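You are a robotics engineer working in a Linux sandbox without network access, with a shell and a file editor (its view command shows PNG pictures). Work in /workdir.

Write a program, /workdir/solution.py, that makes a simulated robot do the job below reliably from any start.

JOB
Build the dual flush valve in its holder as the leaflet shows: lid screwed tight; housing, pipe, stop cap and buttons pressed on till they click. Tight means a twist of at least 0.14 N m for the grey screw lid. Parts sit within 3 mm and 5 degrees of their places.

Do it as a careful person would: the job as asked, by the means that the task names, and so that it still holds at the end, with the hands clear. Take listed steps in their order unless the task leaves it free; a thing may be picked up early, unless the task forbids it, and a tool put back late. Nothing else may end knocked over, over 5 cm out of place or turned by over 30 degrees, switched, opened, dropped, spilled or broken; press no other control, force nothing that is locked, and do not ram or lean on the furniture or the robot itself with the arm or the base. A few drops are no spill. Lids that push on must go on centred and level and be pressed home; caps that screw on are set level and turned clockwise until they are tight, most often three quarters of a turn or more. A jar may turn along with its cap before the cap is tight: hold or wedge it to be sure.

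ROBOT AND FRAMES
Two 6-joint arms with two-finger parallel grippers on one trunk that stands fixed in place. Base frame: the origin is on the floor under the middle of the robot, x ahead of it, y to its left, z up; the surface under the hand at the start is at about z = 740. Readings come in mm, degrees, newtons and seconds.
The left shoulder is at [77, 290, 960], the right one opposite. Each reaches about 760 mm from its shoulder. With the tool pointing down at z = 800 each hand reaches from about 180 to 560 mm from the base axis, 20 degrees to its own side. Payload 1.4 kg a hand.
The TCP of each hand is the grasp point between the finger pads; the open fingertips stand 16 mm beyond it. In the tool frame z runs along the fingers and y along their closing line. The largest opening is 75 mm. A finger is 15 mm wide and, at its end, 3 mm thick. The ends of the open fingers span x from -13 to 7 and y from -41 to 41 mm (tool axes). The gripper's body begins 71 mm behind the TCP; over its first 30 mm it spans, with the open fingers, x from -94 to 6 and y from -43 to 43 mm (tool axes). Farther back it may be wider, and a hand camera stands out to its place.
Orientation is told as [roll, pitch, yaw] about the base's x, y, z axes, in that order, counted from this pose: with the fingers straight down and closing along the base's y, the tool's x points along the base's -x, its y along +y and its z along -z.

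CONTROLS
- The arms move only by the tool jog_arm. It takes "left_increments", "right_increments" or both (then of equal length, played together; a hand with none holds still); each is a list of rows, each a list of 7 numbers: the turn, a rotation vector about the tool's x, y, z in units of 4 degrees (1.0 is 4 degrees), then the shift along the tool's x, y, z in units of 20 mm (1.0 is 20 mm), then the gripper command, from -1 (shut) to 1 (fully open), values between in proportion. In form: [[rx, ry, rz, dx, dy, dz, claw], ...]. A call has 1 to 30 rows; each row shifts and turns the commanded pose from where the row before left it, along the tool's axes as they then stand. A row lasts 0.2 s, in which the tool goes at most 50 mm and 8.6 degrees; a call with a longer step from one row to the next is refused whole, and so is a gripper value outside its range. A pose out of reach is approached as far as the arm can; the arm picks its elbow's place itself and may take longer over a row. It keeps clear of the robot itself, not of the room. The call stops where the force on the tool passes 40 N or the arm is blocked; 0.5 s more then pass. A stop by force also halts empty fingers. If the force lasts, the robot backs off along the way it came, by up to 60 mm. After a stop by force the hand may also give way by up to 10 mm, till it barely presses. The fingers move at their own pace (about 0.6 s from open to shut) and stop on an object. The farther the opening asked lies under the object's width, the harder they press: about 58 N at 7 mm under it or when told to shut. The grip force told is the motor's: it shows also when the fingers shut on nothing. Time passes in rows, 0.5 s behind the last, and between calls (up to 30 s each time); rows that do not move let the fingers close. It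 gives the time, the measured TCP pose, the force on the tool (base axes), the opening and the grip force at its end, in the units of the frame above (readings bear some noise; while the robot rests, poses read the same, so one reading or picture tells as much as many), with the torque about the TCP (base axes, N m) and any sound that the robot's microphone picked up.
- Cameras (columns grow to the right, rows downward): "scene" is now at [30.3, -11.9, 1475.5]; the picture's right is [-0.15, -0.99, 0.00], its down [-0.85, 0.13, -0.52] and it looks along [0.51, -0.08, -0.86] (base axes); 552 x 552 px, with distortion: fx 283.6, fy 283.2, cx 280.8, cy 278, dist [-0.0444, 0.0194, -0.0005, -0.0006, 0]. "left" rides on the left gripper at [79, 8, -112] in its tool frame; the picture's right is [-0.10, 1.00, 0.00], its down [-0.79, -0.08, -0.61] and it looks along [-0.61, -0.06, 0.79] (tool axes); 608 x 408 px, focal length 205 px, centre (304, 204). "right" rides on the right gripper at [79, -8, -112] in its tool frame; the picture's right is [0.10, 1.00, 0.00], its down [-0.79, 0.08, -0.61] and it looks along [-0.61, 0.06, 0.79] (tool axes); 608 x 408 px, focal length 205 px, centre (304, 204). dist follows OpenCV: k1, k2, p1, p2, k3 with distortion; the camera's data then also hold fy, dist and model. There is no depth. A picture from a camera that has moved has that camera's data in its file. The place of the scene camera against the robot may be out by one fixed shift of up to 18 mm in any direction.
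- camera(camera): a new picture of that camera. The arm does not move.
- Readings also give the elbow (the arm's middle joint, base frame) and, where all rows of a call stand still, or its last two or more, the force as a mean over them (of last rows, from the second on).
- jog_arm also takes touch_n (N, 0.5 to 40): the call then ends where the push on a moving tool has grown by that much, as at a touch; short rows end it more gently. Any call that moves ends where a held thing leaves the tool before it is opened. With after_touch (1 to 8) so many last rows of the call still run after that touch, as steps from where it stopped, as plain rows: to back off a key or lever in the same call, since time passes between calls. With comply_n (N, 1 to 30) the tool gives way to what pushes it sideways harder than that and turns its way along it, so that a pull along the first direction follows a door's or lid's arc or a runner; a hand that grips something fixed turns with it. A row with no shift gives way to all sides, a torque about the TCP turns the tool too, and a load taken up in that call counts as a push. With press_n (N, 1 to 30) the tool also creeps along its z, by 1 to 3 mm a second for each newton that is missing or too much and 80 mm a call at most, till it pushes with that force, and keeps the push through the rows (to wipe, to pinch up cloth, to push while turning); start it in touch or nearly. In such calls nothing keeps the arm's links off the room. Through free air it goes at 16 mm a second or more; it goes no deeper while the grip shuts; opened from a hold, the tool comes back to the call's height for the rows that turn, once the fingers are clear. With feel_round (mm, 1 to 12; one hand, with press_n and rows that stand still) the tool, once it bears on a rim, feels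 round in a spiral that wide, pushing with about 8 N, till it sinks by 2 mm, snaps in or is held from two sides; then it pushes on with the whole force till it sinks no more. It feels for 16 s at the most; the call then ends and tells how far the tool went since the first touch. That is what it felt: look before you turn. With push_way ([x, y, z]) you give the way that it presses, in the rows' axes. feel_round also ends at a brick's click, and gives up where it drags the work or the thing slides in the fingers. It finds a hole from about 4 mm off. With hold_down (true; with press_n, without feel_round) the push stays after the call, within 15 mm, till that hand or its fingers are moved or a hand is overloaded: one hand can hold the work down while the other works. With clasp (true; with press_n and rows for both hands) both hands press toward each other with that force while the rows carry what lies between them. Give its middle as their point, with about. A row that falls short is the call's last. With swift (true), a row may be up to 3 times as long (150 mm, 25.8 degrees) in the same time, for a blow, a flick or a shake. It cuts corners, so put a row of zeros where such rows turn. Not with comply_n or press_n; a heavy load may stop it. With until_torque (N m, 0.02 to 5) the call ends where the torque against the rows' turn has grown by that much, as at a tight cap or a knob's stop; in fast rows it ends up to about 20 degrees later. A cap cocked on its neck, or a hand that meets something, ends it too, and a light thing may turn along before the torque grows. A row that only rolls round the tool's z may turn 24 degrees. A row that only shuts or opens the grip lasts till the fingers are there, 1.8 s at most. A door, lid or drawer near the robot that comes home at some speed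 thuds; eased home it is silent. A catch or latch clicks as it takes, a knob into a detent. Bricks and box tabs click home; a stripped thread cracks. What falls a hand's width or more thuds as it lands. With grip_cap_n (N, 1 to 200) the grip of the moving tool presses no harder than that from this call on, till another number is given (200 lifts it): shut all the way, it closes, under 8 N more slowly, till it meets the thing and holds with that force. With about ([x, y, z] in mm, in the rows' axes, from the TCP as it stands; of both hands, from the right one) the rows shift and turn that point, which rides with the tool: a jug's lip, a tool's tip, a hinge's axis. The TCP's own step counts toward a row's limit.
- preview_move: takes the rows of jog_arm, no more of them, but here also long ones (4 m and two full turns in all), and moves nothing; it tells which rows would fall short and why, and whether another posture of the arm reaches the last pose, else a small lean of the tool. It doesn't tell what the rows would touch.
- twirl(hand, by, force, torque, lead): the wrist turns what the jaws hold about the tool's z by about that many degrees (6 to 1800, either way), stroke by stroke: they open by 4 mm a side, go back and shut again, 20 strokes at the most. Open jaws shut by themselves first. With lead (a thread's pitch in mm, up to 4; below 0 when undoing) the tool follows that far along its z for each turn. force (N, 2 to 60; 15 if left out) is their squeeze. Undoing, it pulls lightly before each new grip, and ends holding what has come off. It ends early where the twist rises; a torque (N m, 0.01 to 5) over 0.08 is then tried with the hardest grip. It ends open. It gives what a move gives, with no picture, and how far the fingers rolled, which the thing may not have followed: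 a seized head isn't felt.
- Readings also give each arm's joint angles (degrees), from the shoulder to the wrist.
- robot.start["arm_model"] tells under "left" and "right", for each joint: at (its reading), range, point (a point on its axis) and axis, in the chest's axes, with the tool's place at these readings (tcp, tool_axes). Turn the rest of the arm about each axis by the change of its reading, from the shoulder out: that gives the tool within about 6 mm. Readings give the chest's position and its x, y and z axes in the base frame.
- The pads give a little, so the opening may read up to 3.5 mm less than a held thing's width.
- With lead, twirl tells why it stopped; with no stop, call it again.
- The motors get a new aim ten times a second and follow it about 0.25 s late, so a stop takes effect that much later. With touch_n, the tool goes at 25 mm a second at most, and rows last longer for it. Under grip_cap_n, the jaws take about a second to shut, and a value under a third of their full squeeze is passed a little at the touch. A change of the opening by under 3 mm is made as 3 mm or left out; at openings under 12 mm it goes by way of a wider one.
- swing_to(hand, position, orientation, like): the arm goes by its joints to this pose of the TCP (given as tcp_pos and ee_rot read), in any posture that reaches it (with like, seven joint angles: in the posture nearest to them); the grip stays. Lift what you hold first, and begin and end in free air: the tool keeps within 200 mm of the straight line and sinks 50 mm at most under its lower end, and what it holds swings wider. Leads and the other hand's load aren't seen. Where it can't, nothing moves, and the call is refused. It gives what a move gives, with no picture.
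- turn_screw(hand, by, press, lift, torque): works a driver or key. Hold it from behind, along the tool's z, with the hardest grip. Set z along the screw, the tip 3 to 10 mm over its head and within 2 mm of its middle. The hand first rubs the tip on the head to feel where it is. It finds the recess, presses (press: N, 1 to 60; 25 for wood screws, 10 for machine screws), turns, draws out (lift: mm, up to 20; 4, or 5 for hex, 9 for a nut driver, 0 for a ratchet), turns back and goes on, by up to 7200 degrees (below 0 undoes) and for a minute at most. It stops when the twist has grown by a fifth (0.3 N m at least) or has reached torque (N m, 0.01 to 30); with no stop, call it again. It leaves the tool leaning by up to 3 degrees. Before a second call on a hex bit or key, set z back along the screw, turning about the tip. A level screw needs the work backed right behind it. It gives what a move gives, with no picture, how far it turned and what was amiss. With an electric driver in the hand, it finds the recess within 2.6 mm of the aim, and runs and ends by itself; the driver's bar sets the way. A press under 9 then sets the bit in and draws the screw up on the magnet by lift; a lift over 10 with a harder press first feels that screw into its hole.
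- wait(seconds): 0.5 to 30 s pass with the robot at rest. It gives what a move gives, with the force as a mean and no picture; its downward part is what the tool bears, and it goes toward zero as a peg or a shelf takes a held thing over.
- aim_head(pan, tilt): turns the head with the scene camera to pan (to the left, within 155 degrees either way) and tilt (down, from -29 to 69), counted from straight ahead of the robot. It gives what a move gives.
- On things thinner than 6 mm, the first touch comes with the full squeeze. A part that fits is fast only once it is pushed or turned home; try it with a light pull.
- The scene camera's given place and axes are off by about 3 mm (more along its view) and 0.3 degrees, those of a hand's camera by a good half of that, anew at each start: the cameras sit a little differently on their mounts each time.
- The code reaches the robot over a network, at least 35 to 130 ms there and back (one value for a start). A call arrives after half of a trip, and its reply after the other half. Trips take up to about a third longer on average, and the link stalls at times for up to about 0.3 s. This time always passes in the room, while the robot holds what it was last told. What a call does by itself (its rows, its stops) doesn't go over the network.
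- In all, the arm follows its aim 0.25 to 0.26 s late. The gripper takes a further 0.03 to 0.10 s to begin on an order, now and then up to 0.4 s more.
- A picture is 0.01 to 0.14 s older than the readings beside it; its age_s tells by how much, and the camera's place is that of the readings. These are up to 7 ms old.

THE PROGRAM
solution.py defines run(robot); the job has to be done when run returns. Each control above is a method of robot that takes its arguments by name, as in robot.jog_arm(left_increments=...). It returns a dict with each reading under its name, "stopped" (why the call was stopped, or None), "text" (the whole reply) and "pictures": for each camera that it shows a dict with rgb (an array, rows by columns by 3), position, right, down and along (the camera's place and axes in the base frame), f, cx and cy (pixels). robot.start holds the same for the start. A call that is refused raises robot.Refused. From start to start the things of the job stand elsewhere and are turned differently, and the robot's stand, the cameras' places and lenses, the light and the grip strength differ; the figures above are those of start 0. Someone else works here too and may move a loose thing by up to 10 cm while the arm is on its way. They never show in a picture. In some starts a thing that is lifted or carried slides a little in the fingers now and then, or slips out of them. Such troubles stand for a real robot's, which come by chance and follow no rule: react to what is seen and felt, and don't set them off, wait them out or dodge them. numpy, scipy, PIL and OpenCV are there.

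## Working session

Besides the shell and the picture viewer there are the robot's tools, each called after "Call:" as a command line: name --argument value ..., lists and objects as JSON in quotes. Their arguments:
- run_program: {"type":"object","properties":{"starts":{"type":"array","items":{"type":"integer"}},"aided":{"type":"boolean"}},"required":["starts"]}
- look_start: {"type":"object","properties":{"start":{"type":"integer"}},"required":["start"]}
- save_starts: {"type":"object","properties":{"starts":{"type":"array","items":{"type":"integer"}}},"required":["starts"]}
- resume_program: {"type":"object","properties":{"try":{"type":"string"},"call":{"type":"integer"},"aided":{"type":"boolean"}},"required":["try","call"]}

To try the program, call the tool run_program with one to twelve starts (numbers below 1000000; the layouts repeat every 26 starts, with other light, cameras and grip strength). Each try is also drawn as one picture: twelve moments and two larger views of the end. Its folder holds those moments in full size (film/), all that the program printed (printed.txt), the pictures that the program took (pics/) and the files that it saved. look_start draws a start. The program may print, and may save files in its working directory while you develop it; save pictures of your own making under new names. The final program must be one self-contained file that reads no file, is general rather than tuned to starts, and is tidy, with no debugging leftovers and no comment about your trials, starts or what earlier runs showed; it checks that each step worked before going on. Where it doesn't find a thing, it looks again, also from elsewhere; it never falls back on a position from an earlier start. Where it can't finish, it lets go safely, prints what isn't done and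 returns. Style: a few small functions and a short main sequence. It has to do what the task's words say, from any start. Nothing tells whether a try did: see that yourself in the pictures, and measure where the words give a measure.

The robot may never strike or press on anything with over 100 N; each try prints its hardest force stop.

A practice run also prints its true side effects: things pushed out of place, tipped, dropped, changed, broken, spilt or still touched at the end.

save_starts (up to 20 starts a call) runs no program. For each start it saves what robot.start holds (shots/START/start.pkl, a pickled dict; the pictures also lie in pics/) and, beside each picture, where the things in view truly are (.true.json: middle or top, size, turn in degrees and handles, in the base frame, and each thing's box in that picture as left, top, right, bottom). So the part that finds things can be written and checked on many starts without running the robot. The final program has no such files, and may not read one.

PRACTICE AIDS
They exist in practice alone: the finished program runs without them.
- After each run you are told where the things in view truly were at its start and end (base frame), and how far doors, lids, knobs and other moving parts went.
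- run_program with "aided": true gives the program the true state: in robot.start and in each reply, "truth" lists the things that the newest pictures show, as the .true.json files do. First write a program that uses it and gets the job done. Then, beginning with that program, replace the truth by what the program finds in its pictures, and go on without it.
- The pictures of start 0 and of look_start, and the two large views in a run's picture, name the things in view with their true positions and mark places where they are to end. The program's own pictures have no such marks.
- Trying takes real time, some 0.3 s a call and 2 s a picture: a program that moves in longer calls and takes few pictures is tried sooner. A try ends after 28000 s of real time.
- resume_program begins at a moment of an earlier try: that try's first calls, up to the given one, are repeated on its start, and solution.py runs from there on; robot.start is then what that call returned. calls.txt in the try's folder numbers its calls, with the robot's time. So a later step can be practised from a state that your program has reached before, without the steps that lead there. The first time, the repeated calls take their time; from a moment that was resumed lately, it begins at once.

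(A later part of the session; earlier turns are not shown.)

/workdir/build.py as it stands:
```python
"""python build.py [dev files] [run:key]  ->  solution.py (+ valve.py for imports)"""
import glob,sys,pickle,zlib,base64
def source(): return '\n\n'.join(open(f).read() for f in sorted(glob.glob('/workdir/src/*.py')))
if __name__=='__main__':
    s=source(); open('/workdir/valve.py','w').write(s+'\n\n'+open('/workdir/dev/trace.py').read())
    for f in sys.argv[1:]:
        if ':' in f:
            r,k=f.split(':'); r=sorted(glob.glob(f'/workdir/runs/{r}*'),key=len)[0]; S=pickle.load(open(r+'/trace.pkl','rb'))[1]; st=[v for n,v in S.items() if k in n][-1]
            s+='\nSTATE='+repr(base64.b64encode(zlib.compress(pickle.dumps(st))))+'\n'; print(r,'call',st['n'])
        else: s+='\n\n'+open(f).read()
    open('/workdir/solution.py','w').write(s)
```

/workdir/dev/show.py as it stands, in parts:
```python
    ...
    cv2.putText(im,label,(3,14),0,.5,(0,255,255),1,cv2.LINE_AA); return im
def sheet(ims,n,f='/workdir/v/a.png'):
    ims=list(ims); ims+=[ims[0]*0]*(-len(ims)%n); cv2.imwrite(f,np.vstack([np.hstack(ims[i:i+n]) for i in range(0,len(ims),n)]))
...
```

```bash
cd /workdir && cat src/e_arm.py src/h_paths.py
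```

```text
# ---------------------------------------------------------------- moving an arm

ROW_UNITS = np.array([4, 4, 4, 20, 20, 20])
FRICTION = np.array([0.3, 1.35, 0.6, 0.55, 0.55, 0.55])  # degrees by which a moving joint trails its command
LEANS = stack(*np.meshgrid(*[np.linspace(-2.4, 2.4, 5)] * 3)).reshape(-1, 3)


def camera_pose(shot):
    axes = np.column_stack([shot['right'], shot['down'], shot['along']])
    return pose(Rotation.from_matrix(axes).as_rotvec(degrees=True), shot['position'])


def joint_line(a, b, step):
    """Joint angles from a to b, with the tool going about `step` mm from one to the next."""
    tools = forward(np.linspace(a, b, 9))
    moves = twist(inv(tools[:-1]) @ tools[1:])
    count = int(8 * np.maximum(length(moves[:, 3:]), 5.5 * length(moves[:, :3])).max() / step) + 1
    return np.linspace(a, b, count + 1)[1:]


class Arm:
    """One arm: its calibration, and moves that make up for the friction in its soft joints."""

    PLAY = 0.12  # how far a joint's true angle strays from the calibrated one

    def __init__(self, robot, kalman, name):
        self.robot, self.kalman, self.name = robot, kalman, name
        self.side = 1 if name == 'left' else -1
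        self.nominal = at(60, 300 * self.side, 960)
        self.heard = ''  # the replies, with their sounds, since the fingers last took hold of something
        self.read(robot.start)
        self.aim, self.command, self.seen_at = self.q, forward(self.q), self.q
        self.opening, self.load, self.load_gap = WIDEST, None, 0
        self.way, self.sag = np.zeros(6), np.array([0, -0.2, -0.15, 0, 0, 0])
        self.foot = Link(kalman, self.nominal, [0.5] * 3 + [8] * 3)
        mount = inv(self.foot.local @ forward(self.q)) @ camera_pose(robot.start['pictures'][name])
        self.mount = Link(kalman, mount, [0.2, 0.2, 0.2, 1, 1, 2])
        self.errors = np.zeros((5, 6))
        kalman.join(self, np.r_[[1, 1, 1, 3, 2, 2], np.repeat([1, 0.7, 0.15, self.PLAY], 6)])

    def read(self, reply):
        """Takes the joint angles, refined by the finer reading of the tool's position."""
        a = reply[self.name + '_joint angles']
        q = np.array([-self.side * a[0], a[1], a[3], a[4], self.side * (a[5] - 90), self.side * a[6]])
        miss = apply(inv(self.nominal @ forward(q)), np.array(reply[self.name + '_tcp_pos']))
        self.q = q + np.linalg.pinv(jacobian(q)[3:], 0.05) @ miss
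        self.gap, self.torque = reply[self.name + '_finger_gap'], reply[self.name + '_torque'][2]
        self.heard += reply['text']

    def causes(self, q):
        """What each joint's error is proportional to: offset, gravity, gearing, backlash and chance."""
        upper, lower, hand = (np.radians(np.cumsum(q[..., 1:4], -1) - [0, 104, 180])[..., i] for i in range(3))
        wrist = -0.12 * np.sin(hand)
        elbow = wrist + 0.25 * np.cos(lower)
        gravity = stack(0, elbow + 0.45 * np.sin(upper), elbow, wrist, 0, 0)
        return stack(1, gravity, np.radians(q - [0, 40, 70, 60, 0, 0]), self.way, 1)

    def error(self, q):
        return (self.causes(q) * self.errors.T).sum(-1)

    def nudge(self, step):
        self.errors = self.errors + step.reshape(5, 6)

    def tool_at(self, q):
        return self.foot.local @ forward(q + self.error(q))

    def joints_for(self, T):
        """What the joints read when the tool truly is at T."""
        q = inverse(inv(self.foot.local) @ T)
        return q - self.error(q - self.errors[0])

    @property
    def tool(self):
        return self.tool_at(self.q)

    @property
    def pads(self):
        """A frame between the finger pads, with y along their closing line and x level."""
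        T = self.tool @ pose(shift=PAD)
        return T @ pitched(np.degrees(np.arctan2(T[2, 0], T[2, 2])))

    def frame(self):
        q = self.q + self.error(self.q)
        J = np.zeros((6, len(self.kalman.cov)))
        J[:, self.slots] = np.hstack([jacobian(q) * cause for cause in self.causes(self.q).T])
        return self.foot.own() @ Frame(forward(q), J)

    def camera(self):
        return self.frame() @ self.mount.own()

    def refresh(self):
        """The chance errors are drawn anew as far as the arm has moved."""
        keep = np.exp(-np.abs(self.q - self.seen_at).max() / 3 - 0.05)
        slots = slice(self.slots.stop - 6, self.slots.stop)
        self.kalman.redefine(slots, keep * np.eye(len(self.kalman.cov))[slots],
                             (1 - keep ** 2) * self.PLAY ** 2 * np.eye(6))
        self.errors[-1] *= keep
        self.seen_at = self.q

    def row(self, aim):
        """The next row, which takes the commanded pose to these joint angles."""
        step = (twist(inv(self.command) @ forward(aim)) / ROW_UNITS).round(2)
        self.aim, self.command = aim, nudged(self.command, step * ROW_UNITS)
        return [*step.tolist(), 2 * self.opening / WIDEST - 1]

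    def send(self, aims, rest=0, **options):
        """Plays commanded joint angles, one for each row. Returns whether a row was out of reach."""
        aims = np.clip(aims, LOWEST - [0, 1, 4, 0.5, 0.5, 0.5], HIGHEST + 0.5)
        rows = [self.row(q) for aim in [*aims] + [aims[-1]] * rest for q in joint_line(self.aim, aim, 44)]
        short = False
        for first in range(0, len(rows), 30):
            reply = self.robot.jog_arm(**{self.name + '_increments': rows[first:first + 30]}, **options)
            self.read(reply)
            short |= 'out of reach' in reply['text']
            if self.load and self.load.part.clicks and ('snap' in self.heard or 'click' in self.heard):
                self.load.clicked = True
            if reply['stopped']:
                self.resume()
                raise Trouble(reply['stopped'])
        if short:
            self.resume()
        return short

    def resume(self):
        """Where the commanded pose is unknown, as after a stop, sets it to where the tool is."""
        self.aim, self.command = self.q, forward(self.q)
        T = self.nominal @ self.command
        angles = Rotation.from_matrix((T @ pitched(180))[:3, :3]).as_euler('xyz', degrees=True)
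        with suppress(self.robot.Refused):
            self.read(self.robot.swing_to(hand=self.name, position=T[:3, 3].tolist(), orientation=angles.tolist()))

    def follow(self, path, rest=1, push=0, **options):
        """Takes the joints through the path, each led by its friction; `push` adds to the commanded angles."""
        last, aims = self.q, []
        for q in path:
            moves = np.abs(q - last) > 0.4 * FRICTION.clip(0, 0.6)
            self.way, last = np.where(moves, np.sign(q - last), self.way), np.where(moves, q, last)
            aims.append(q + self.sag + FRICTION * self.way)
        self.send(np.array(aims) + push, rest, **options)

    def slide(self, T, step=8, **options):
        """Goes straight to T."""
        self.follow(self.joints_for(between(self.tool, T, step)), **options)

    def land(self, T, tip, height=16):
        """Backs off and comes straight down to T with the point `tip`, leaning so that no joint stands still."""
        q = self.joints_for(T)
        over = self.joints_for(lifted(T, height) @ pose(shift=tip) @ pose(LEANS) @ pose(shift=-tip))
        merit = (np.abs(over - q) / [1, 1.5, 1.5, 1.5, 1.5, 1.5]).clip(0, 1) + 0.2 * (np.sign(q - over) == self.way)
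        over = over[np.argmax(merit.sum(1) - 0.15 * length(LEANS) + leeway(over).clip(None, 0))]
        back = np.linspace(self.q, over, 3) + 0.7 * FRICTION * np.sign(over - self.q)
        self.way = np.sign(q - over)
        short = self.send(np.vstack([back, np.linspace(over, q, 6) + FRICTION * self.way]) + self.sag, rest=1)
        if short and not self.is_at(T, tip, (8, 8)):
            raise Trouble('the arm cannot get there')

    def is_at(self, T, tip, within, way=UP):
        """Whether `tip` is that near to its place at T: beside the line along `way`, and in height."""
        miss = apply(self.tool, tip) - apply(T, tip)
        return length(miss - miss[2] * way) < within[0] and abs(miss[2]) < within[1]

    def settle(self, T, tip, within=(1.5, 1.5), way=UP):
        """Lands at T, again and again with a corrected aim, until `tip` is near enough."""
        for turn in range(9):
            self.land(T, tip)
            gain = np.clip(length(apply(self.tool, tip) - apply(T, tip)) / 3, 0.3, 0.8)
            self.sag = (self.sag + gain * (self.joints_for(T) - self.q)).clip(-3, 3)
            if self.is_at(T, tip, np.multiply(within, 1 + turn / 8), way):
                break

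    def rates(self, tip):
        """How the point `tip` moves for a degree of each joint."""
        return self.tool[:3, :3] @ (adjoint(pose(shift=tip)) @ jacobian(self.q))[3:]

    def dip(self, tip, depth):
        """Lowers the tool by the shoulder alone. Friction holds the other joints exactly where they are."""
        aim = self.aim - 0.7 * FRICTION * self.way
        aim[1] = self.aim[1] + FRICTION[1] * (1 - self.way[1]) - depth / self.rates(tip)[2, 1]
        self.way[1] = 1
        self.send(np.linspace(self.aim, aim, 3)[1:], rest=1)

    def thrust(self, force, tip):
        """What has to be added to the commanded angles for the point `tip` to push with this force."""
        return force @ self.rates(tip) / RAD / STIFFNESS

    def fingers(self, opening, squeeze=30):
        self.opening = min(opening, WIDEST)
        self.send([self.aim], rest=1, grip_cap_n=squeeze)
# ---------------------------------------------------------------- room to move

ROUND_ABOUT = [((0, 0), 0), ((-50, 60), 60), ((-50, -60), -60), ((70, 0), 0)]  # shifts and turns of views on a spot


def bench(world):
    """The holder's pose, turned so that its y points away from the robot."""
    T = world.bodies[HOLDER].T
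    return T @ at(yaw=180 * (T[0, 1] < 0))


def leaflet_cloud(world):
    """A slope behind the holder that covers the leaning leaflet, except where the table is seen to be bare."""
    x, z = np.meshgrid(np.arange(-290.0, 320, 12), np.arange(0.0, 280, 12))
    cloud = apply(bench(world), stack(x, 175 + 0.55 * z, z).reshape(-1, 3))
    unknown = np.all([world.bare < 0.5] + [length(GRID - body.centre) > body.shape.reach + 25
                                           for body in world.known()], axis=0)
    covered = cv2.dilate(cv2.erode(np.float32(unknown), np.ones((13, 13))), np.ones((17, 17)))
    return cloud[sample(1 - covered, (cloud - GRID[0, 0])[:, 1::-1] / 5) < 0.5]


class Room:
    """Everything that a moving arm has to keep clear of."""

    def __init__(self, world, *but):
        clouds = [apply(body.T, body.shape.cloud) for body in world.known() if body not in but and not body.arm]
        clouds += [apply(body.lost_at, body.shape.cloud) for body in world.bodies.values()
                   if not body.known and body.lost_at is not None]
        if world.bodies[HOLDER].known:
            clouds.append(leaflet_cloud(world))
        self.points = np.vstack(clouds + [world.peg_board, np.zeros((1, 3))])
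        self.tree = cKDTree(self.points)

    def nearest(self, points):
        return self.tree.query(points, distance_upper_bound=100)[0].clip(0, 100)

    def for_hand(self, arm, tools, gap):
        """How far the hand is from the nearest thing on the table, for each pose."""
        corners = apply(tools, hand_corners(gap))
        low, high = corners.min(1) - 25, corners.max(1) + 25
        points = self.points[((self.points > low.min(0)) & (self.points < high.max(0))).all(1)]
        which, point = np.nonzero(((points > low[:, None]) & (points < high[:, None])).all(2))
        local = np.einsum('ni,nij->nj', points[point] - tools[which, :3, 3], tools[which, :3, :3])
        clear = np.full(len(tools), 25.0)
        np.minimum.at(clear, which, hand_distance(local, gap, arm.side))
        return clear

    def for_arm(self, arm, q):
        """The same for the forearm and the wrist, and between the hand and the robot's trunk."""
        _, _, elbow, wrist, knuckle, _, tool = joint_frames(q)
        line = np.linspace(elbow[:, :3, 3], wrist[:, :3, 3], 5, axis=1)
        spots = apply(arm.foot.local, np.concatenate([line, apply(knuckle, np.array([(0.0, 0, 0), (65, 0, 0)]))], 1))
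        trunk = TRUNK.distance(apply(arm.nominal @ tool, hand_corners(WIDEST)))
        return np.minimum(self.nearest(spots).min(1) - 45, trunk.min(1))

    def clearance(self, arm, q):
        """Least room about the arm and its load, for each set of joint angles."""
        tools, gap = arm.tool_at(q), max(arm.gap, arm.opening)
        clear = [self.for_hand(arm, tools, gap), self.for_arm(arm, q), hand_height(tools, gap)]
        if arm.load:
            points = apply(tools @ arm.load.local, arm.load.shape.cloud[:100])
            clear += [self.nearest(points).min(1) - 3, points[..., 2].min(1) - TABLE]
        return np.min(clear, axis=0)


def hand_height(tools, gap):
    return apply(tools, hand_corners(gap))[..., 2].min(-1) - TABLE


def raised(q):
    """The same posture lifted by ever more, from the shoulder alone or drawn in as well."""
    lifts = [(0, 0), (7, 0), (15, 0), (25, 0), (38, 0), (14, 9), (29, 18), (48, 30), (15, 16), (30, 30)]
    return [(q + [0, -shoulder, elbow, 0, 0, 0]).clip(LOWEST, HIGHEST) for shoulder, elbow in lifts]


def route(world, arm, goal):
    """Joint angles on a way to the goal that keeps clear of everything, lifting no more than is needed."""
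    room, start = Room(world), arm.q
    ends = arm.tool_at(np.array([start, goal]))[:, :3, 3]
    allowed = room.clearance(arm, np.array([start, goal])) - 2

    def shortfall(a, b):
        q = joint_line(a, b, 20)
        away = length(arm.tool_at(q)[:, None, :3, 3] - ends)
        return max(0, (np.minimum(24, (allowed + 0.25 * away).min(1)) - room.clearance(arm, q)).max())

    ups = [(shortfall(start, q), i, q) for i, q in enumerate(raised(start))]
    downs = [(shortfall(goal, q), i, q) for i, q in enumerate(raised(goal))]
    best = (np.inf, None)
    for up, down in sorted(((u, d) for u in ups for d in downs),
                           key=lambda ud: abs(ud[0][2] - start).sum() + abs(ud[1][2] - goal).sum()):
        if max(up[0], down[0]) < best[0]:
            best = min(best, (max(up[0], down[0], shortfall(up[2], down[2])), [start, up[2], down[2], goal]),
                       key=lambda item: item[0])
    if best[0] > 17:
        raise Trouble('there is no clear way for the arm')
    legs = [joint_line(a, b, 32) for a, b in zip(best[1], best[1][1:]) if np.any(a != b)]
    return np.vstack([np.vstack([leg, leg[-1]]) for leg in legs] or [goal])


def park(world, arm):
    """Folds the arm away to its own side."""
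    folded = np.array([50 * arm.side, -5, 98, 72, 0, 0])
    if np.abs(arm.q - folded).max() > 6:
        arm.follow(route(world, arm, folded), rest=0)


def travel(world, arm, q):
    for other in world.arms:
        if other is not arm:
            park(world, other)
    arm.follow(route(world, arm, q), rest=2)


def view(world, target, distance, turn):
    """Brings a hand camera to where it sees the target, as steeply as may be. Returns that arm, or None."""
    grids = np.meshgrid(np.arange(-90, 91, 15), np.arange(-10, 51, 5), (1, 1.2, 1.4), (-0.25, 0.05))
    offset, tilt, far, aside = (grid.ravel() for grid in grids)
    cost = np.abs(tilt + 8) + 70 * far + 0.3 * np.abs(offset - turn) + 50 * aside
    back = distance * far[:, None] * unit(stack(aside, 0, 1))
    room, choices = Room(world), []
    for arm in world.arms:
        tools = at(*target, TABLE, heading(target - arm.foot.local[:2, 3]) + offset) @ pitched(180 - tilt)
        q = arm.joints_for(tools @ pose(shift=-arm.mount.local[:3, 3] - back))
        choices += [(cost[i] + 0.1 * abs(q[i, 0]), arm, q[i]) for i in np.flatnonzero(leeway(q) > 4)]
    for _, arm, q in sorted(choices, key=lambda choice: choice[0]):
        if room.clearance(arm, q[None])[0] > 24:
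            with suppress(Trouble):
                travel(world, arm, q)
                return arm
            break
    return None


def look_at(world, target, turn=0):
    """Searches about a spot on the table for all parts that are not yet surely found."""
    arm = view(world, target, 285, turn)
    if arm:
        world.look(arm, [body for body in world.bodies.values() if body.score < 0.9 and not body.mounted])


def find_holder(world):
    holder = world.bodies[HOLDER]
    for arm in world.arms:
        world.look(arm, [holder])
    for turn in (0, 50, -50):
        for y in (0, -200, 200, -100, 100, -300, 300):
            arm = holder.score < (FOUND if turn else 0.8) and view(world, np.array([440.0, y]), 300, turn)
            if arm:
                world.look(arm, [holder])
    if not holder.known:
        raise Trouble('the holder was not found')


def bench_spots(world, across):
    return apply(bench(world), np.array([(x, y, 0.0) for x in across for y in (-130, 70)]))[:, :2]


def locate(world, *bodies):
    """Looks for parts until all are known: about where they were lost, then all over the table from other sides."""
    lost = [body.lost_at[:2, 3] for body in bodies if body.lost_at is not None]
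    views = [(spot + shift, turn) for spot in lost for shift, turn in ROUND_ABOUT]
    views += [(spot, turn) for turn in (45, -45) for spot in bench_spots(world, (0, 200, 400, -200, -400))]
    for spot, turn in views:
        if not all(body.known for body in bodies):
            look_at(world, spot, turn)
    return all(body.known for body in bodies)


def survey(world):
    """Finds the holder, the parts and the peg board that two of them lie on."""
    find_holder(world)
    for spot in bench_spots(world, (290, 100, -100, -290)):
        look_at(world, spot)
    locate(world, *world.bodies.values())
    world.bodies[HOLDER].mounted = True
    washer, pipe = world.bodies[WASHER], world.bodies[PIPE]
    if washer.known and pipe.known:
        world.peg_board = apply(at(*washer.centre[:2], TABLE, heading(pipe.centre - washer.centre)), PEG_BOARD.cloud)
```

```bash
cd /workdir && python build.py && awk 'length>120' solution.py | wc -l && wc -l solution.py && python -m pyflakes solution.py 2>&1 | head; grep -n "truth\|trace\|pickle\|open(" solution.py; rm -rf /tmp/src_043; cp -r src /tmp/src_043
```

```text
0
1998 solution.py
python3.13: No module named pyflakes
```

Call:
run_program --starts '[124,125,126,127,128,129,130,131,132,133,134,135]'

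```text
start 124: the program ran to its end; ended at 1226 s after 537 calls; force stops 0; side effects: none; picture: runs/043_start124/film.png
truly, at the start (base frame, mm): valve seat middle [493.0, 145.0, 798.0], turned -20.0 degrees; red seal washer middle [450.0, -215.0, 758.0], turned -92.0 degrees; grey lift tube middle [618.0, -285.0, 788.0], turned -45.0 degrees; blue float middle [352.0, -175.0, 755.0], turned 12.0 degrees; steel ring weight middle [288.0, -216.0, 744.0], turned 110.0 degrees; green float middle [552.0, -86.0, 754.0], turned 126.0 degrees; white valve housing middle [360.0, 235.0, 768.0], turned -95.0 degrees; black overflow pipe middle [445.0, -328.0, 808.0], turned -92.0 degrees; yellow stop cap middle [345.0, -71.0, 747.0], turned 124.0 degrees; grey screw lid middle [591.0, 37.0, 751.0], turned -104.0 degrees; large flush button middle [291.0, -28.0, 748.0], turned 70.0 degrees; small flush button middle [287.0, 30.0, 748.0], turned 96.0 degrees; peg board middle [447.0, -273.0, 757.0], turned -92.0 degrees
truly, at the end (base frame, mm): valve seat middle [447.0, -53.0, 806.0], turned -90.0 degrees; grey lift tube middle [447.0, -50.0, 830.0], turned -22.0 degrees; green float middle [448.0, -3.0, 820.0], turned 116.0 degrees; white valve housing middle [447.0, -50.0, 828.0], turned 89.0 degrees; black overflow pipe middle [709.0, -514.0, 751.0], turned -67.0 degrees; yellow stop cap middle [447.0, -2.0, 862.0], turned 108.0 degrees; grey screw lid middle [591.0, 37.0, 751.0], turned -104.0 degrees; large flush button middle [291.0, -28.0, 748.0], turned 70.0 degrees; small flush button middle [287.0, 30.0, 748.0], turned 96.0 degrees; peg board middle [447.0, -273.0, 757.0], turned -92.0 degrees
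Trying again: the valve seat is not where it was.
Trying again: the overflow pipe does not click.
Trying again: the overflow pipe is not where it was.
Trying again: no arm can bring the overflow pipe to its place.
Trying again: no arm can bring the overflow pipe to its place.
Trying again: no arm can bring the overflow pipe to its place.
Trying again: no arm can bring the overflow pipe to its place.
Trying again: no arm can bring the overflow pipe to its place.
Trying again: no arm can bring the overflow pipe to its place.
Trying again: no arm can bring the overflow pipe to its place.
Trying again: no arm can bring the overflow pipe to its place.
Trying again: no arm can bring the overflow pipe to its place.
Trying again: no arm can bring the overflow pipe to its place.
Stopped: the overflow pipe was not found.
Not done: overflow pipe, screw lid, small button, large button

start 125: the program ran to its end; ended at 1481 s after 674 calls; force stops 0; side effects: none; picture: runs/043_start125/film.png
truly, at the start (base frame, mm): valve seat middle [496.0, -38.0, 798.0], turned -80.0 degrees; red seal washer middle [642.0, -295.0, 758.0], turned -76.0 degrees; grey lift tube middle [527.0, -560.0, 788.0], turned 60.0 degrees; blue float middle [532.0, -460.0, 755.0], turned 161.0 degrees; steel ring weight middle [368.0, -152.0, 744.0], turned 172.0 degrees; green float middle [315.0, -196.0, 754.0], turned -91.0 degrees; white valve housing middle [503.0, 131.0, 768.0], turned -30.0 degrees; black overflow pipe middle [669.0, -404.0, 808.0], turned -76.0 degrees; yellow stop cap middle [536.0, -337.0, 747.0], turned -123.0 degrees; grey screw lid middle [629.0, -103.0, 751.0], turned -136.0 degrees; large flush button middle [639.0, 74.0, 748.0], turned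 180.0 degrees; small flush button middle [370.0, -11.0, 748.0], turned -179.0 degrees; peg board middle [656.0, -351.0, 757.0], turned -76.0 degrees
truly, at the end (base frame, mm): valve seat middle [497.0, -203.0, 806.0], turned -89.0 degrees; grey lift tube middle [497.0, -200.0, 830.0], turned 90.0 degrees; blue float middle [497.0, -200.0, 825.0], turned -21.0 degrees; green float middle [496.0, -153.0, 820.0], turned 13.0 degrees; white valve housing middle [497.0, -200.0, 828.0], turned -179.0 degrees; black overflow pipe middle [498.0, -247.0, 831.0], turned 29.0 degrees; yellow stop cap middle [496.0, -152.0, 862.0], turned -109.0 degrees; grey screw lid middle [497.0, -200.0, 886.0], turned -89.0 degrees; large flush button middle [497.0, -190.0, 898.0], turned -89.0 degrees; small flush button middle [497.0, -216.0, 898.0], turned -89.0 degrees
Trying again: the valve seat is not where it was.
The valve is built.

start 126: the program ran to its end; ended at 1672 s after 784 calls; force stops 0; side effects: none; picture: runs/043_start126/film.png
truly, at the start (base frame, mm): valve seat middle [580.0, 63.0, 798.0], turned -132.0 degrees; red seal washer middle [523.0, -228.0, 758.0], turned -78.0 degrees; grey lift tube middle [342.0, -187.0, 788.0], turned 83.0 degrees; blue float middle [615.0, -61.0, 755.0], turned 35.0 degrees; steel ring weight middle [494.0, -473.0, 744.0], turned -82.0 degrees; green float middle [651.0, -253.0, 754.0], turned -157.0 degrees; white valve housing middle [578.0, 199.0, 768.0], turned -155.0 degrees; black overflow pipe middle [546.0, -339.0, 808.0], turned -78.0 degrees; yellow stop cap middle [381.0, -285.0, 747.0], turned 23.0 degrees; grey screw lid middle [358.0, 30.0, 751.0], turned 8.0 degrees; large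 flush button middle [379.0, 208.0, 748.0], turned 45.0 degrees; small flush button middle [477.0, 310.0, 748.0], turned -164.0 degrees; peg board middle [535.0, -285.0, 757.0], turned -78.0 degrees
truly, at the end (base frame, mm): valve seat middle [497.0, -103.0, 806.0], turned -91.0 degrees; grey lift tube middle [498.0, -100.0, 830.0], turned 32.0 degrees; green float middle [499.0, -52.0, 820.0], turned -63.0 degrees; white valve housing middle [497.0, -100.0, 828.0], turned 88.0 degrees; black overflow pipe middle [496.0, -147.0, 831.0], turned -4.0 degrees; yellow stop cap middle [498.0, -52.0, 862.0], turned 98.0 degrees; grey screw lid middle [497.0, -100.0, 886.0], turned -91.0 degrees; large flush button middle [498.0, -90.0, 898.0], turned -91.0 degrees; small flush button middle [497.0, -115.0, 898.0], turned -90.0 degrees
The valve is built.

start 127: the program ran to its end; ended at 1474 s after 668 calls; force stops 0; side effects: none; picture: runs/043_start127/film.png
truly, at the start (base frame, mm): valve seat middle [358.0, 588.0, 798.0], turned -159.0 degrees; red seal washer middle [478.0, 11.0, 758.0], turned -100.0 degrees; grey lift tube middle [328.0, 189.0, 788.0], turned -128.0 degrees; blue float middle [623.0, -73.0, 755.0], turned 88.0 degrees; steel ring weight middle [368.0, -110.0, 744.0], turned -75.0 degrees; green float middle [448.0, -201.0, 754.0], turned -96.0 degrees; white valve housing middle [446.0, 479.0, 768.0], turned -11.0 degrees; black overflow pipe middle [458.0, -101.0, 808.0], turned -100.0 degrees; yellow stop cap middle [295.0, 55.0, 747.0], turned 126.0 degrees; grey screw lid middle [665.0, 379.0, 751.0], turned -9.0 degrees; large flush button middle [715.0, 452.0, 748.0], turned 178.0 degrees;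 small flush button middle [538.0, 379.0, 748.0], turned 174.0 degrees; peg board middle [467.0, -47.0, 757.0], turned -100.0 degrees
truly, at the end (base frame, mm): valve seat middle [447.0, 147.0, 806.0], turned -91.0 degrees; grey lift tube middle [447.0, 150.0, 830.0], turned -68.0 degrees; green float middle [448.0, 198.0, 820.0], turned -128.0 degrees; white valve housing middle [447.0, 150.0, 828.0], turned 180.0 degrees; black overflow pipe middle [447.0, 103.0, 831.0], turned -27.0 degrees; yellow stop cap middle [448.0, 198.0, 862.0], turned -161.0 degrees; grey screw lid middle [447.0, 150.0, 886.0], turned -92.0 degrees; large flush button middle [448.0, 160.0, 898.0], turned -92.0 degrees; small flush button middle [447.0, 135.0, 898.0], turned -94.0 degrees
Trying again: the valve seat is not where it was.
The valve is built.

start 128: the program ran to its end; ended at 1412 s after 695 calls; force stops 0; side effects: none; picture: runs/043_start128/film.png
truly, at the start (base frame, mm): valve seat middle [473.0, 132.0, 798.0], turned 62.0 degrees; red seal washer middle [590.0, -302.0, 758.0], turned -101.0 degrees; grey lift tube middle [632.0, -153.0, 788.0], turned -43.0 degrees; blue float middle [348.0, -171.0, 755.0], turned 7.0 degrees; steel ring weight middle [489.0, -314.0, 744.0], turned -53.0 degrees; green float middle [354.0, -416.0, 754.0], turned -92.0 degrees; white valve housing middle [581.0, 310.0, 768.0], turned -167.0 degrees; black overflow pipe middle [568.0, -413.0, 808.0], turned -101.0 degrees; yellow stop cap middle [417.0, -113.0, 747.0], turned 128.0 degrees; grey screw lid middle [364.0, 256.0, 751.0], turned -62.0 degrees; large flush button middle [631.0, -27.0, 748.0], turned 73.0 degrees; small flush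 button middle [388.0, 22.0, 748.0], turned -162.0 degrees; peg board middle [579.0, -359.0, 757.0], turned -101.0 degrees
truly, at the end (base frame, mm): valve seat middle [497.0, -103.0, 806.0], turned -91.0 degrees; grey lift tube middle [498.0, -100.0, 830.0], turned -31.0 degrees; blue float middle [498.0, -100.0, 825.0], turned -25.0 degrees; green float middle [499.0, -52.0, 820.0], turned 87.0 degrees; white valve housing middle [497.0, -100.0, 828.0], turned 89.0 degrees; black overflow pipe middle [496.0, -147.0, 831.0], turned -4.0 degrees; yellow stop cap middle [499.0, -52.0, 862.0], turned 97.0 degrees; grey screw lid middle [497.0, -100.0, 886.0], turned -90.0 degrees; large flush button middle [498.0, -90.0, 898.0], turned -90.0 degrees; small flush button middle [497.0, -115.0, 898.0], turned -90.0 degrees
The valve is built.

start 129: the program ran to its end; ended at 1380 s after 658 calls; force stops 0; side effects: none; picture: runs/043_start129/film.png
truly, at the start (base frame, mm): valve seat middle [323.0, 173.0, 798.0], turned 87.0 degrees; red seal washer middle [470.0, -173.0, 758.0], turned -118.0 degrees; grey lift tube middle [570.0, -142.0, 788.0], turned -118.0 degrees; blue float middle [338.0, -393.0, 755.0], turned -152.0 degrees; steel ring weight middle [236.0, -194.0, 744.0], turned 118.0 degrees; green float middle [323.0, -200.0, 754.0], turned 173.0 degrees; white valve housing middle [497.0, 232.0, 768.0], turned 128.0 degrees; black overflow pipe middle [418.0, -273.0, 808.0], turned -118.0 degrees; yellow stop cap middle [274.0, -49.0, 747.0], turned -15.0 degrees; grey screw lid middle [480.0, 358.0, 751.0], turned -65.0 degrees; large flush button middle [259.0, 22.0, 748.0], turned -142.0 degrees; small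 flush button middle [334.0, 399.0, 748.0], turned -150.0 degrees; peg board middle [443.0, -225.0, 757.0], turned -118.0 degrees; valve leaflet middle [717.0, 90.0, 873.0], turned -89.0 degrees
truly, at the end (base frame, mm): valve seat middle [397.0, -3.0, 806.0], turned -90.0 degrees; red seal washer middle [397.0, 0.0, 780.0], turned 63.0 degrees; grey lift tube middle [397.0, 0.0, 830.0], turned -56.0 degrees; green float middle [398.0, 48.0, 820.0], turned 174.0 degrees; white valve housing middle [397.0, 0.0, 828.0], turned 89.0 degrees; black overflow pipe middle [397.0, -47.0, 831.0], turned -40.0 degrees; yellow stop cap middle [397.0, 48.0, 862.0], turned 150.0 degrees; grey screw lid middle [397.0, 0.0, 886.0], turned -91.0 degrees; large flush button middle [397.0, 10.0, 898.0], turned -92.0 degrees; small flush button middle [397.0, -15.0, 898.0], turned -94.0 degrees
The valve is built.

start 130: the program ran to its end; ended at 1189 s after 581 calls; force stops 0; side effects: none; picture: runs/043_start130/film.png
truly, at the start (base frame, mm): valve seat middle [490.0, 115.0, 798.0], turned -4.0 degrees; red seal washer middle [459.0, -197.0, 758.0], turned -84.0 degrees; grey lift tube middle [555.0, -251.0, 788.0], turned 42.0 degrees; blue float middle [376.0, -215.0, 755.0], turned 30.0 degrees; steel ring weight middle [309.0, -414.0, 744.0], turned -40.0 degrees; green float middle [310.0, -197.0, 754.0], turned 138.0 degrees; white valve housing middle [398.0, 234.0, 768.0], turned 95.0 degrees; black overflow pipe middle [470.0, -309.0, 808.0], turned -84.0 degrees; yellow stop cap middle [320.0, -279.0, 747.0], turned -55.0 degrees; grey screw lid middle [333.0, -87.0, 751.0], turned 86.0 degrees; large flush button middle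 [359.0, 47.0, 748.0], turned -158.0 degrees; small flush button middle [581.0, 237.0, 748.0], turned -117.0 degrees; peg board middle [465.0, -254.0, 757.0], turned -84.0 degrees
truly, at the end (base frame, mm): valve seat middle [447.0, -53.0, 806.0], turned -90.0 degrees; red seal washer middle [447.0, -50.0, 780.0], turned 154.0 degrees; grey lift tube middle [447.0, -50.0, 830.0], turned 57.0 degrees; green float middle [448.0, -2.0, 820.0], turned -120.0 degrees; white valve housing middle [447.0, -50.0, 828.0], turned 180.0 degrees; black overflow pipe middle [447.0, -97.0, 831.0], turned -8.0 degrees; yellow stop cap middle [448.0, -2.0, 862.0], turned 46.0 degrees; grey screw lid middle [447.0, -50.0, 886.0], turned -89.0 degrees; large flush button middle [447.0, -40.0, 898.0], turned -88.0 degrees; small flush button middle [447.0, -66.0, 898.0], turned -89.0 degrees; peg board middle [464.0, -254.0, 757.0], turned -84.0 degrees
Trying again: the valve seat is not where it was.
The valve is built.

start 131: the program ran to its end; ended at 1216 s after 590 calls; force stops 0; side effects: none; picture: runs/043_start131/film.png
truly, at the start (base frame, mm): valve seat middle [452.0, 195.0, 798.0], turned -3.0 degrees; red seal washer middle [470.0, -266.0, 758.0], turned -69.0 degrees; grey lift tube middle [251.0, -317.0, 788.0], turned -35.0 degrees; blue float middle [608.0, -276.0, 755.0], turned -168.0 degrees; steel ring weight middle [360.0, 96.0, 744.0], turned -9.0 degrees; green float middle [554.0, -79.0, 754.0], turned 122.0 degrees; white valve housing middle [578.0, 27.0, 768.0], turned -18.0 degrees; black overflow pipe middle [510.0, -372.0, 808.0], turned -69.0 degrees; yellow stop cap middle [404.0, -179.0, 747.0], turned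 63.0 degrees; grey screw lid middle [515.0, 375.0, 751.0], turned -56.0 degrees; large flush button middle [619.0, 263.0, 748.0], turned 71.0 degrees; small flush button middle [368.0, -64.0, 748.0], turned 121.0 degrees; peg board middle [491.0, -320.0, 757.0], turned -69.0 degrees
truly, at the end (base frame, mm): valve seat middle [447.0, -53.0, 806.0], turned -91.0 degrees; grey lift tube middle [447.0, -50.0, 830.0], turned -108.0 degrees; green float middle [449.0, -2.0, 820.0], turned 114.0 degrees; white valve housing middle [447.0, -50.0, 828.0], turned 179.0 degrees; black overflow pipe middle [446.0, -97.0, 831.0], turned 4.0 degrees; yellow stop cap middle [448.0, -2.0, 862.0], turned 137.0 degrees; grey screw lid middle [447.0, -50.0, 886.0], turned -90.0 degrees; large flush button middle [447.0, -39.0, 898.0], turned -90.0 degrees; small flush button middle [447.0, -65.0, 898.0], turned -91.0 degrees; peg board middle [490.0, -320.0, 757.0], turned -70.0 degrees
The valve is built.

start 132: the program ran to its end; ended at 1217 s after 581 calls; force stops 0; side effects: none; picture: runs/043_start132/film.png
truly, at the start (base frame, mm): valve seat middle [594.0, -146.0, 798.0], turned -3.0 degrees; red seal washer middle [433.0, -300.0, 758.0], turned -64.0 degrees; grey lift tube middle [306.0, -445.0, 788.0], turned -36.0 degrees; blue float middle [304.0, -300.0, 755.0], turned -27.0 degrees; steel ring weight middle [576.0, -313.0, 744.0], turned 58.0 degrees; green float middle [610.0, -371.0, 754.0], turned -179.0 degrees; white valve housing middle [475.0, 63.0, 768.0], turned -87.0 degrees; black overflow pipe middle [482.0, -402.0, 808.0], turned -64.0 degrees; yellow stop cap middle [334.0, -120.0, 747.0], turned 125.0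 degrees; grey screw lid middle [605.0, -45.0, 751.0], turned -50.0 degrees; large flush button middle [329.0, -213.0, 748.0], turned 24.0 degrees; small flush button middle [304.0, -74.0, 748.0], turned -96.0 degrees; peg board middle [458.0, -353.0, 757.0], turned -64.0 degrees
truly, at the end (base frame, mm): valve seat middle [447.0, -153.0, 806.0], turned -91.0 degrees; grey lift tube middle [447.0, -150.0, 830.0], turned 28.0 degrees; green float middle [448.0, -103.0, 820.0], turned -180.0 degrees; white valve housing middle [447.0, -150.0, 828.0], turned -91.0 degrees; black overflow pipe middle [447.0, -197.0, 831.0], turned 10.0 degrees; yellow stop cap middle [448.0, -102.0, 862.0], turned 138.0 degrees; grey screw lid middle [447.0, -150.0, 886.0], turned -90.0 degrees; large flush button middle [447.0, -140.0, 898.0], turned -89.0 degrees; small flush button middle [447.0, -166.0, 898.0], turned -92.0 degrees; peg board middle [458.0, -353.0, 757.0], turned -64.0 degrees
Trying again: the housing is not where it was.
The valve is built.

start 133: the program ran to its end; ended at 1395 s after 647 calls; force stops 0; side effects: none; picture: runs/043_start133/film.png
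truly, at the start (base frame, mm): valve seat middle [437.0, 166.0, 798.0], turned 148.0 degrees; red seal washer middle [576.0, -192.0, 758.0], turned -113.0 degrees; grey lift tube middle [412.0, -194.0, 788.0], turned 174.0 degrees; blue float middle [259.0, -167.0, 755.0], turned -62.0 degrees; steel ring weight middle [272.0, -243.0, 744.0], turned 45.0 degrees; green float middle [413.0, -132.0, 754.0], turned 13.0 degrees; white valve housing middle [448.0, 420.0, 768.0], turned 24.0 degrees; black overflow pipe middle [533.0, -297.0, 808.0], turned -113.0 degrees; yellow stop cap middle [336.0, -141.0, 747.0], turned 116.0 degrees; grey screw lid middle [578.0, 158.0, 751.0], turned -165.0 degrees; large flush button middle [609.0, 300.0, 748.0], turned 132.0 degrees; small flush button middle [285.0, 76.0, 748.0], turned -140.0 degrees; peg board middle [554.0, -246.0, 757.0], turned -113.0 degrees
truly, at the end (base frame, mm): valve seat middle [447.0, -3.0, 806.0], turned -91.0 degrees; grey lift tube middle [448.0, 0.0, 830.0], turned 157.0 degrees; green float middle [449.0, 48.0, 820.0], turned -108.0 degrees; white valve housing middle [447.0, 0.0, 828.0], turned 87.0 degrees; black overflow pipe middle [446.0, -47.0, 831.0], turned -38.0 degrees; yellow stop cap middle [449.0, 48.0, 862.0], turned -5.0 degrees; grey screw lid middle [447.0, 0.0, 886.0], turned -93.0 degrees; large flush button middle [448.0, 10.0, 898.0], turned -94.0 degrees; small flush button middle [447.0, -15.0, 898.0], turned -92.0 degrees
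The valve is built.

start 134: the program ran to its end; ended at 1416 s after 690 calls; force stops 0; side effects: none; picture: runs/043_start134/film.png
truly, at the start (base frame, mm): valve seat middle [348.0, 242.0, 798.0], turned 42.0 degrees; red seal washer middle [496.0, -124.0, 758.0], turned -76.0 degrees; grey lift tube middle [545.0, -29.0, 788.0], turned 41.0 degrees; blue float middle [508.0, 72.0, 755.0], turned -166.0 degrees; steel ring weight middle [395.0, -137.0, 744.0], turned 7.0 degrees; green float middle [333.0, -284.0, 754.0], turned 112.0 degrees; white valve housing middle [649.0, 245.0, 768.0], turned -141.0 degrees; black overflow pipe middle [523.0, -234.0, 808.0], turned -76.0 degrees; yellow stop cap middle [422.0, -243.0, 747.0], turned -19.0 degrees; grey screw lid middle [290.0, -148.0, 751.0], turned 168.0 degrees; large flush button middle [245.0, 129.0, 748.0], turned 13.0 degrees; small flush button middle [326.0, -23.0, 748.0], turned -68.0 degrees; peg board middle [510.0, -181.0, 757.0], turned -76.0 degrees
truly, at the end (base frame, mm): valve seat middle [397.0, -3.0, 806.0], turned -91.0 degrees; grey lift tube middle [397.0, 0.0, 830.0], turned 81.0 degrees; green float middle [397.0, 47.0, 820.0], turned -151.0 degrees; white valve housing middle [397.0, 0.0, 828.0], turned 179.0 degrees; black overflow pipe middle [397.0, -47.0, 831.0], turned -3.0 degrees; yellow stop cap middle [397.0, 48.0, 862.0], turned -6.0 degrees; grey screw lid middle [397.0, 0.0, 886.0], turned -90.0 degrees; large flush button middle [397.0, 10.0, 898.0], turned -90.0 degrees; small flush button middle [397.0, -16.0, 898.0], turned -91.0 degrees
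The valve is built.

start 135: the program ran to its end; ended at 1764 s after 798 calls; force stops 0; side effects: none; picture: runs/043_start135/film.png
truly, at the start (base frame, mm): valve seat middle [627.0, 8.0, 798.0], turned 43.0 degrees; red seal washer middle [498.0, -369.0, 758.0], turned -92.0 degrees; grey lift tube middle [424.0, -288.0, 788.0], turned 143.0 degrees; blue float middle [553.0, -283.0, 755.0], turned 105.0 degrees; steel ring weight middle [642.0, -316.0, 744.0], turned -114.0 degrees; green float middle [711.0, -458.0, 754.0], turned -179.0 degrees; white valve housing middle [524.0, 211.0, 768.0], turned -13.0 degrees; black overflow pipe middle [493.0, -482.0, 808.0], turned -92.0 degrees; yellow stop cap middle [425.0, -452.0, 747.0], turned -141.0 degrees; grey screw lid middle [483.0, 16.0, 751.0], turned 104.0 degrees; large flush button middle [339.0, -7.0, 748.0], turned -8.0 degrees; small flush button middle [325.0, 61.0, 748.0], turned -145.0 degrees; peg board middle [495.0, -427.0, 757.0], turned -92.0 degrees
truly, at the end (base frame, mm): valve seat middle [497.0, -153.0, 806.0], turned -91.0 degrees; grey lift tube middle [497.0, -150.0, 830.0], turned 8.0 degrees; green float middle [498.0, -102.0, 820.0], turned 134.0 degrees; white valve housing middle [497.0, -150.0, 828.0], turned 179.0 degrees; black overflow pipe middle [496.0, -197.0, 831.0], turned -1.0 degrees; yellow stop cap middle [498.0, -102.0, 862.0], turned 17.0 degrees; grey screw lid middle [497.0, -150.0, 886.0], turned -90.0 degrees; large flush button middle [496.0, -146.0, 905.0], turned -87.0 degrees; small flush button middle [497.0, -165.0, 898.0], turned -90.0 degrees; peg board middle [495.0, -426.0, 757.0], turned -92.0 degrees
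Trying again: the large button is not seen at its place.
Trying again: the large button is not where it was.
Trying again: the large button does not click.
Trying again: the large button is not where it was.
Stopped: the large button was not found.
Not done: large button
```

```bash
cd /workdir; ls runs/043_start124 runs/043_start124/film; ls runs/043_start124/pics | wc -l; ls runs/043_start124/pics | tail -5; wc -l runs/043_start124/calls.txt; sed -n '380,470p' runs/043_start124/calls.txt | cut -c1-200
```

```text
runs/043_start124:
calls.txt
film
film.png
pics
printed.txt
solution.py

runs/043_start124/film:
00_0s.png
01_54s.png
02_91s.png
03_154s.png
04_224s.png
05_312s.png
06_393s.png
07_553s.png
08_756s.png
09_984s.png
10_1095s.png
11_1226s.png
290
575_right.png
580_right.json
580_right.png
585_right.json
585_right.png
537 runs/043_start124/calls.txt
380 835.0 s jog_arm
381 837.7 s jog_arm
382 840.3 s jog_arm
383 842.9 s jog_arm
384 845.4 s jog_arm
385 845.5 s camera
386 848.7 s jog_arm
387 851.3 s jog_arm
388 853.9 s jog_arm
389 856.5 s jog_arm
390 859.1 s jog_arm
391 861.6 s jog_arm
392 864.3 s jog_arm
393 866.9 s jog_arm
394 869.5 s jog_arm
395 869.5 s camera
396 871.4 s jog_arm
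397 872.8 s jog_arm
398 872.9 s camera
399 879.5 s jog_arm
400 879.5 s camera
401 882.8 s jog_arm
402 885.5 s jog_arm
403 888.1 s jog_arm
404 890.8 s jog_arm
405 893.4 s jog_arm
406 896.0 s jog_arm
407 898.6 s jog_arm
408 901.1 s jog_arm
409 903.7 s jog_arm
410 903.8 s camera
411 907.0 s jog_arm
412 909.5 s jog_arm
413 912.1 s jog_arm
414 914.7 s jog_arm
415 914.8 s camera
416 916.6 s jog_arm
417 918.0 s jog_arm
418 918.0 s camera
419 921.2 s jog_arm
420 923.8 s jog_arm
421 926.4 s jog_arm
422 929.0 s jog_arm
423 931.6 s jog_arm
424 934.2 s jog_arm
425 936.8 s jog_arm
426 936.8 s camera
427 938.6 s jog_arm
428 940.0 s jog_arm
429 940.1 s camera
430 946.8 s jog_arm
431 946.8 s camera
432 950.0 s jog_arm
433 952.6 s jog_arm
434 955.2 s jog_arm
435 957.8 s jog_arm
436 960.4 s jog_arm
437 963.0 s jog_arm
438 965.6 s jog_arm
439 968.2 s jog_arm
440 970.8 s jog_arm
441 970.8 s camera
442 974.1 s jog_arm
443 976.6 s jog_arm
444 979.2 s jog_arm
445 981.8 s jog_arm
446 984.4 s jog_arm
447 987.1 s jog_arm
448 989.7 s jog_arm
449 989.8 s camera
450 993.0 s jog_arm
451 995.6 s jog_arm
452 998.2 s jog_arm
453 1000.8 s jog_arm
454 1003.4 s jog_arm
455 1006.0 s jog_arm
456 1006.0 s camera
457 1007.9 s jog_arm
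458 1009.1 s jog_arm
459 1009.2 s camera
460 1011.0 s jog_arm
461 1014.6 s jog_arm
462 1016.4 s jog_arm
463 1020.4 s jog_arm
464 1022.4 s jog_arm
465 1026.8 s jog_arm
466 1029.0 s jog_arm
467 1030.7 s jog_arm
468 1031.5 s swing_to
469 1031.6 s camera
470 1034.3 s jog_arm
```

View /workdir/runs/043_start124/film.png

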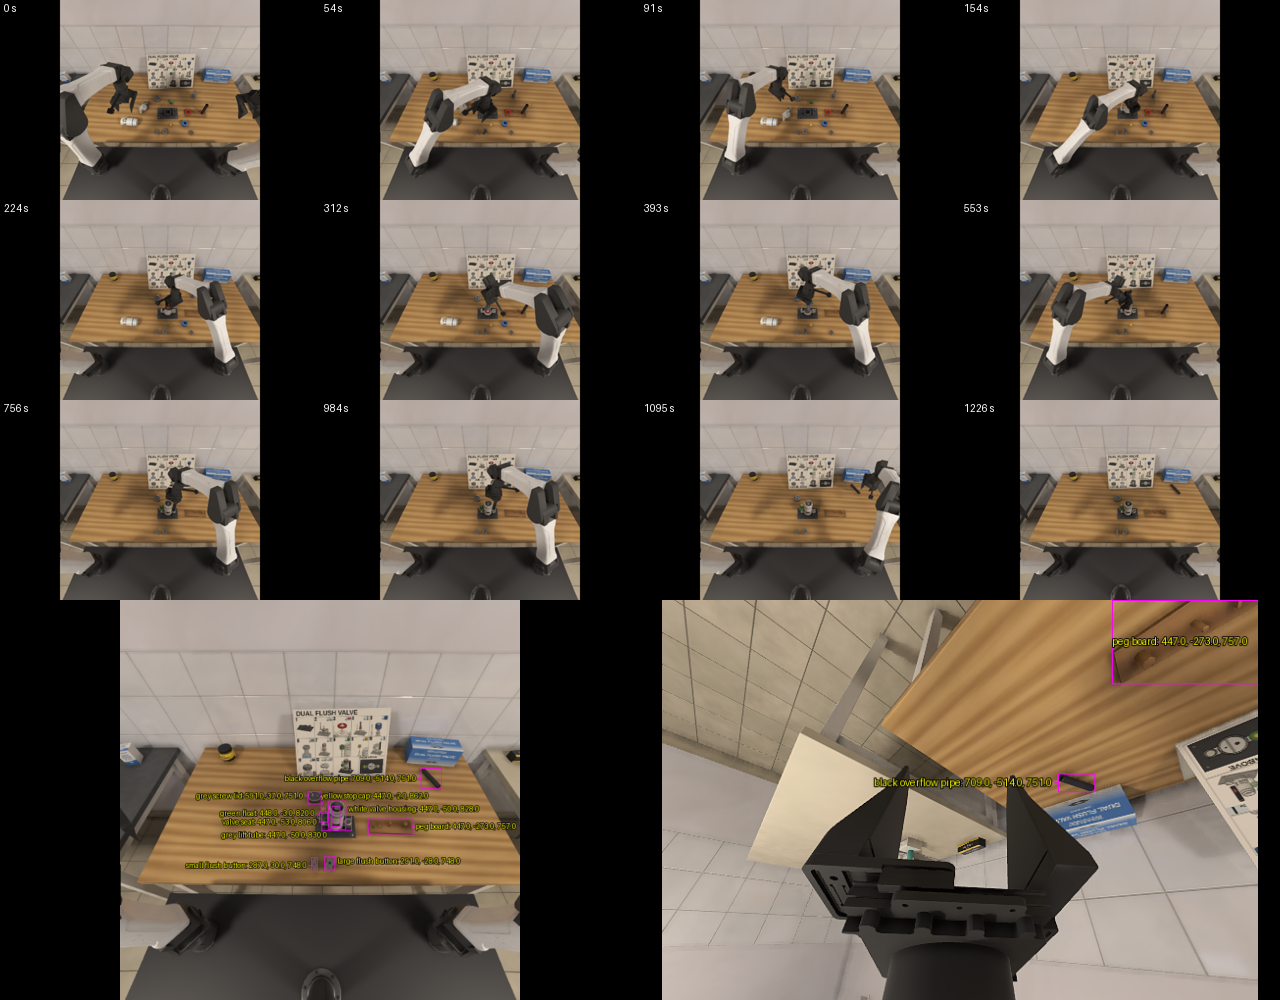

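```bash
cd /workdir && cat mont.py | head -30; ls runs/043_start124/pics/*.png | xargs -n1 basename | tail -60 | tr '\n' ' '; echo; grep -n camera runs/043_start124/calls.txt | tail -52 | cut -d: -f2 | tr '\n' ';'; cat runs/043_start124/pics/585_right.json
```

```text
import pickle,cv2,numpy as np
ims=[]
for s in range(26):
    st=pickle.load(open(f'shots/{s}/start.pkl','rb'))
    im=st['pictures']['scene']['rgb'][100:420,:,::-1].copy()
    cv2.putText(im,str(s),(5,25),0,0.9,(0,0,255),2)
    ims.append(im)
    print(s,st['left_tcp_pos'],st['right_tcp_pos'],st['head pan, tilt'],st['chest position'],st['pictures']['left']['f'],st['pictures']['right']['f'],st['pictures']['scene']['f'],st['pictures']['scene']['rgb'].shape,st['pictures']['left']['rgb'].shape, st['pictures']['left'].get('dist'))
ims.append(ims[0]*0)
for k in range(3):
    g=np.vstack([np.hstack(ims[k*9+r*3:k*9+r*3+3]) for r in range(3)])
    cv2.imwrite(f'v/m{k}.png',g)
301_left.png 303_left.png 306_left.png 317_left.png 321_left.png 323_left.png 326_left.png 333_left.png 335_left.png 339_right.png 342_right.png 344_right.png 348_right.png 350_right.png 353_right.png 359_right.png 362_right.png 369_right.png 371_right.png 373_right.png 376_right.png 378_right.png 381_right.png 383_right.png 386_right.png 395_right.png 399_right.png 406_right.png 410_right.png 420_right.png 431_right.png 441_right.png 444_right.png 446_right.png 457_right.png 462_right.png 465_right.png 474_right.png 477_right.png 479_right.png 489_right.png 498_right.png 505_right.png 508_right.png 518_right.png 520_right.png 526_right.png 531_right.png 533_right.png 536_right.png 538_right.png 544_right.png 549_right.png 554_right.png 559_right.png 565_right.png 570_right.png 575_right.png 580_right.png 585_right.png 
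294 655.3 s camera;298 670.9 s camera;301 675.5 s camera;303 678.6 s camera;306 682.4 s camera;308 687.2 s camera;311 693.0 s camera;317 706.6 s camera;320 709.7 s camera;326 719.2 s camera;328 721.7 s camera;330 727.9 s camera;333 732.2 s camera;335 735.3 s camera;338 739.0 s camera;340 744.5 s camera;343 750.4 s camera;351 769.3 s camera;355 777.7 s camera;362 794.0 s camera;365 797.2 s camera;375 821.4 s camera;385 845.5 s camera;395 869.5 s camera;398 872.9 s camera;400 879.5 s camera;410 903.8 s camera;415 914.8 s camera;418 918.0 s camera;426 936.8 s camera;429 940.1 s camera;431 946.8 s camera;441 970.8 s camera;449 989.8 s camera;456 1006.0 s camera;459 1009.2 s camera;469 1031.6 s camera;471 1034.4 s camera;476 1042.0 s camera;481 1051.3 s camera;483 1059.6 s camera;486 1071.7 s camera;488 1078.5 s camera;493 1095.1 s camera;498 1110.4 s camera;503 1125.0 s camera;508 1140.0 s camera;513 1154.2 s camera;518 1168.8 s camera;523 1180.9 s camera;528 1195.5 s camera;533 1210.3 s camera;{"position": [533.5, -427.6, 885.9], "right": [0.2013, 0.9766, -0.075], "down": [0.1757, 0.0393, 0.9836], "along": [0.9637, -0.2112, -0.1637], "f": 205.3, "cx": 304.0, "cy": 204.0, "age_s": 0.033}
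```

```bash
cd /workdir && cat > dev/pm.py <<'E'
# montage of a plain run's pictures: pm.py RUN from to [x0 y0 x1 y1] [scale] [cols]
import sys,glob,cv2,numpy as np,os
run,a,b=sys.argv[1],int(sys.argv[2]),int(sys.argv[3]); r=[int(v) for v in sys.argv[4:8]] or [0,0,608,408]
k=float(sys.argv[8]) if len(sys.argv)>8 else .6; cols=int(sys.argv[9]) if len(sys.argv)>9 else 4
ims=[]
for f in sorted(glob.glob(f'/workdir/runs/{run}/pics/*.png')):
    n=int(os.path.basename(f).split('_')[0])
    if a<=n<=b and 'scene' not in f:
        im=cv2.resize(cv2.imread(f)[r[1]:r[3],r[0]:r[2]],None,fx=k,fy=k,interpolation=cv2.INTER_CUBIC); cv2.putText(im,str(n),(3,16),0,.55,(0,255,255),2); ims.append(im)
while len(ims)%cols: ims.append(ims[0]*0)
cv2.imwrite('/workdir/v/a.png',np.vstack([np.hstack(ims[i:i+cols]) for i in range(0,len(ims),cols)]))
E
python dev/pm.py 043_start124 371 526 180 60 430 310 1.05 6
```

```text
(no output)
```

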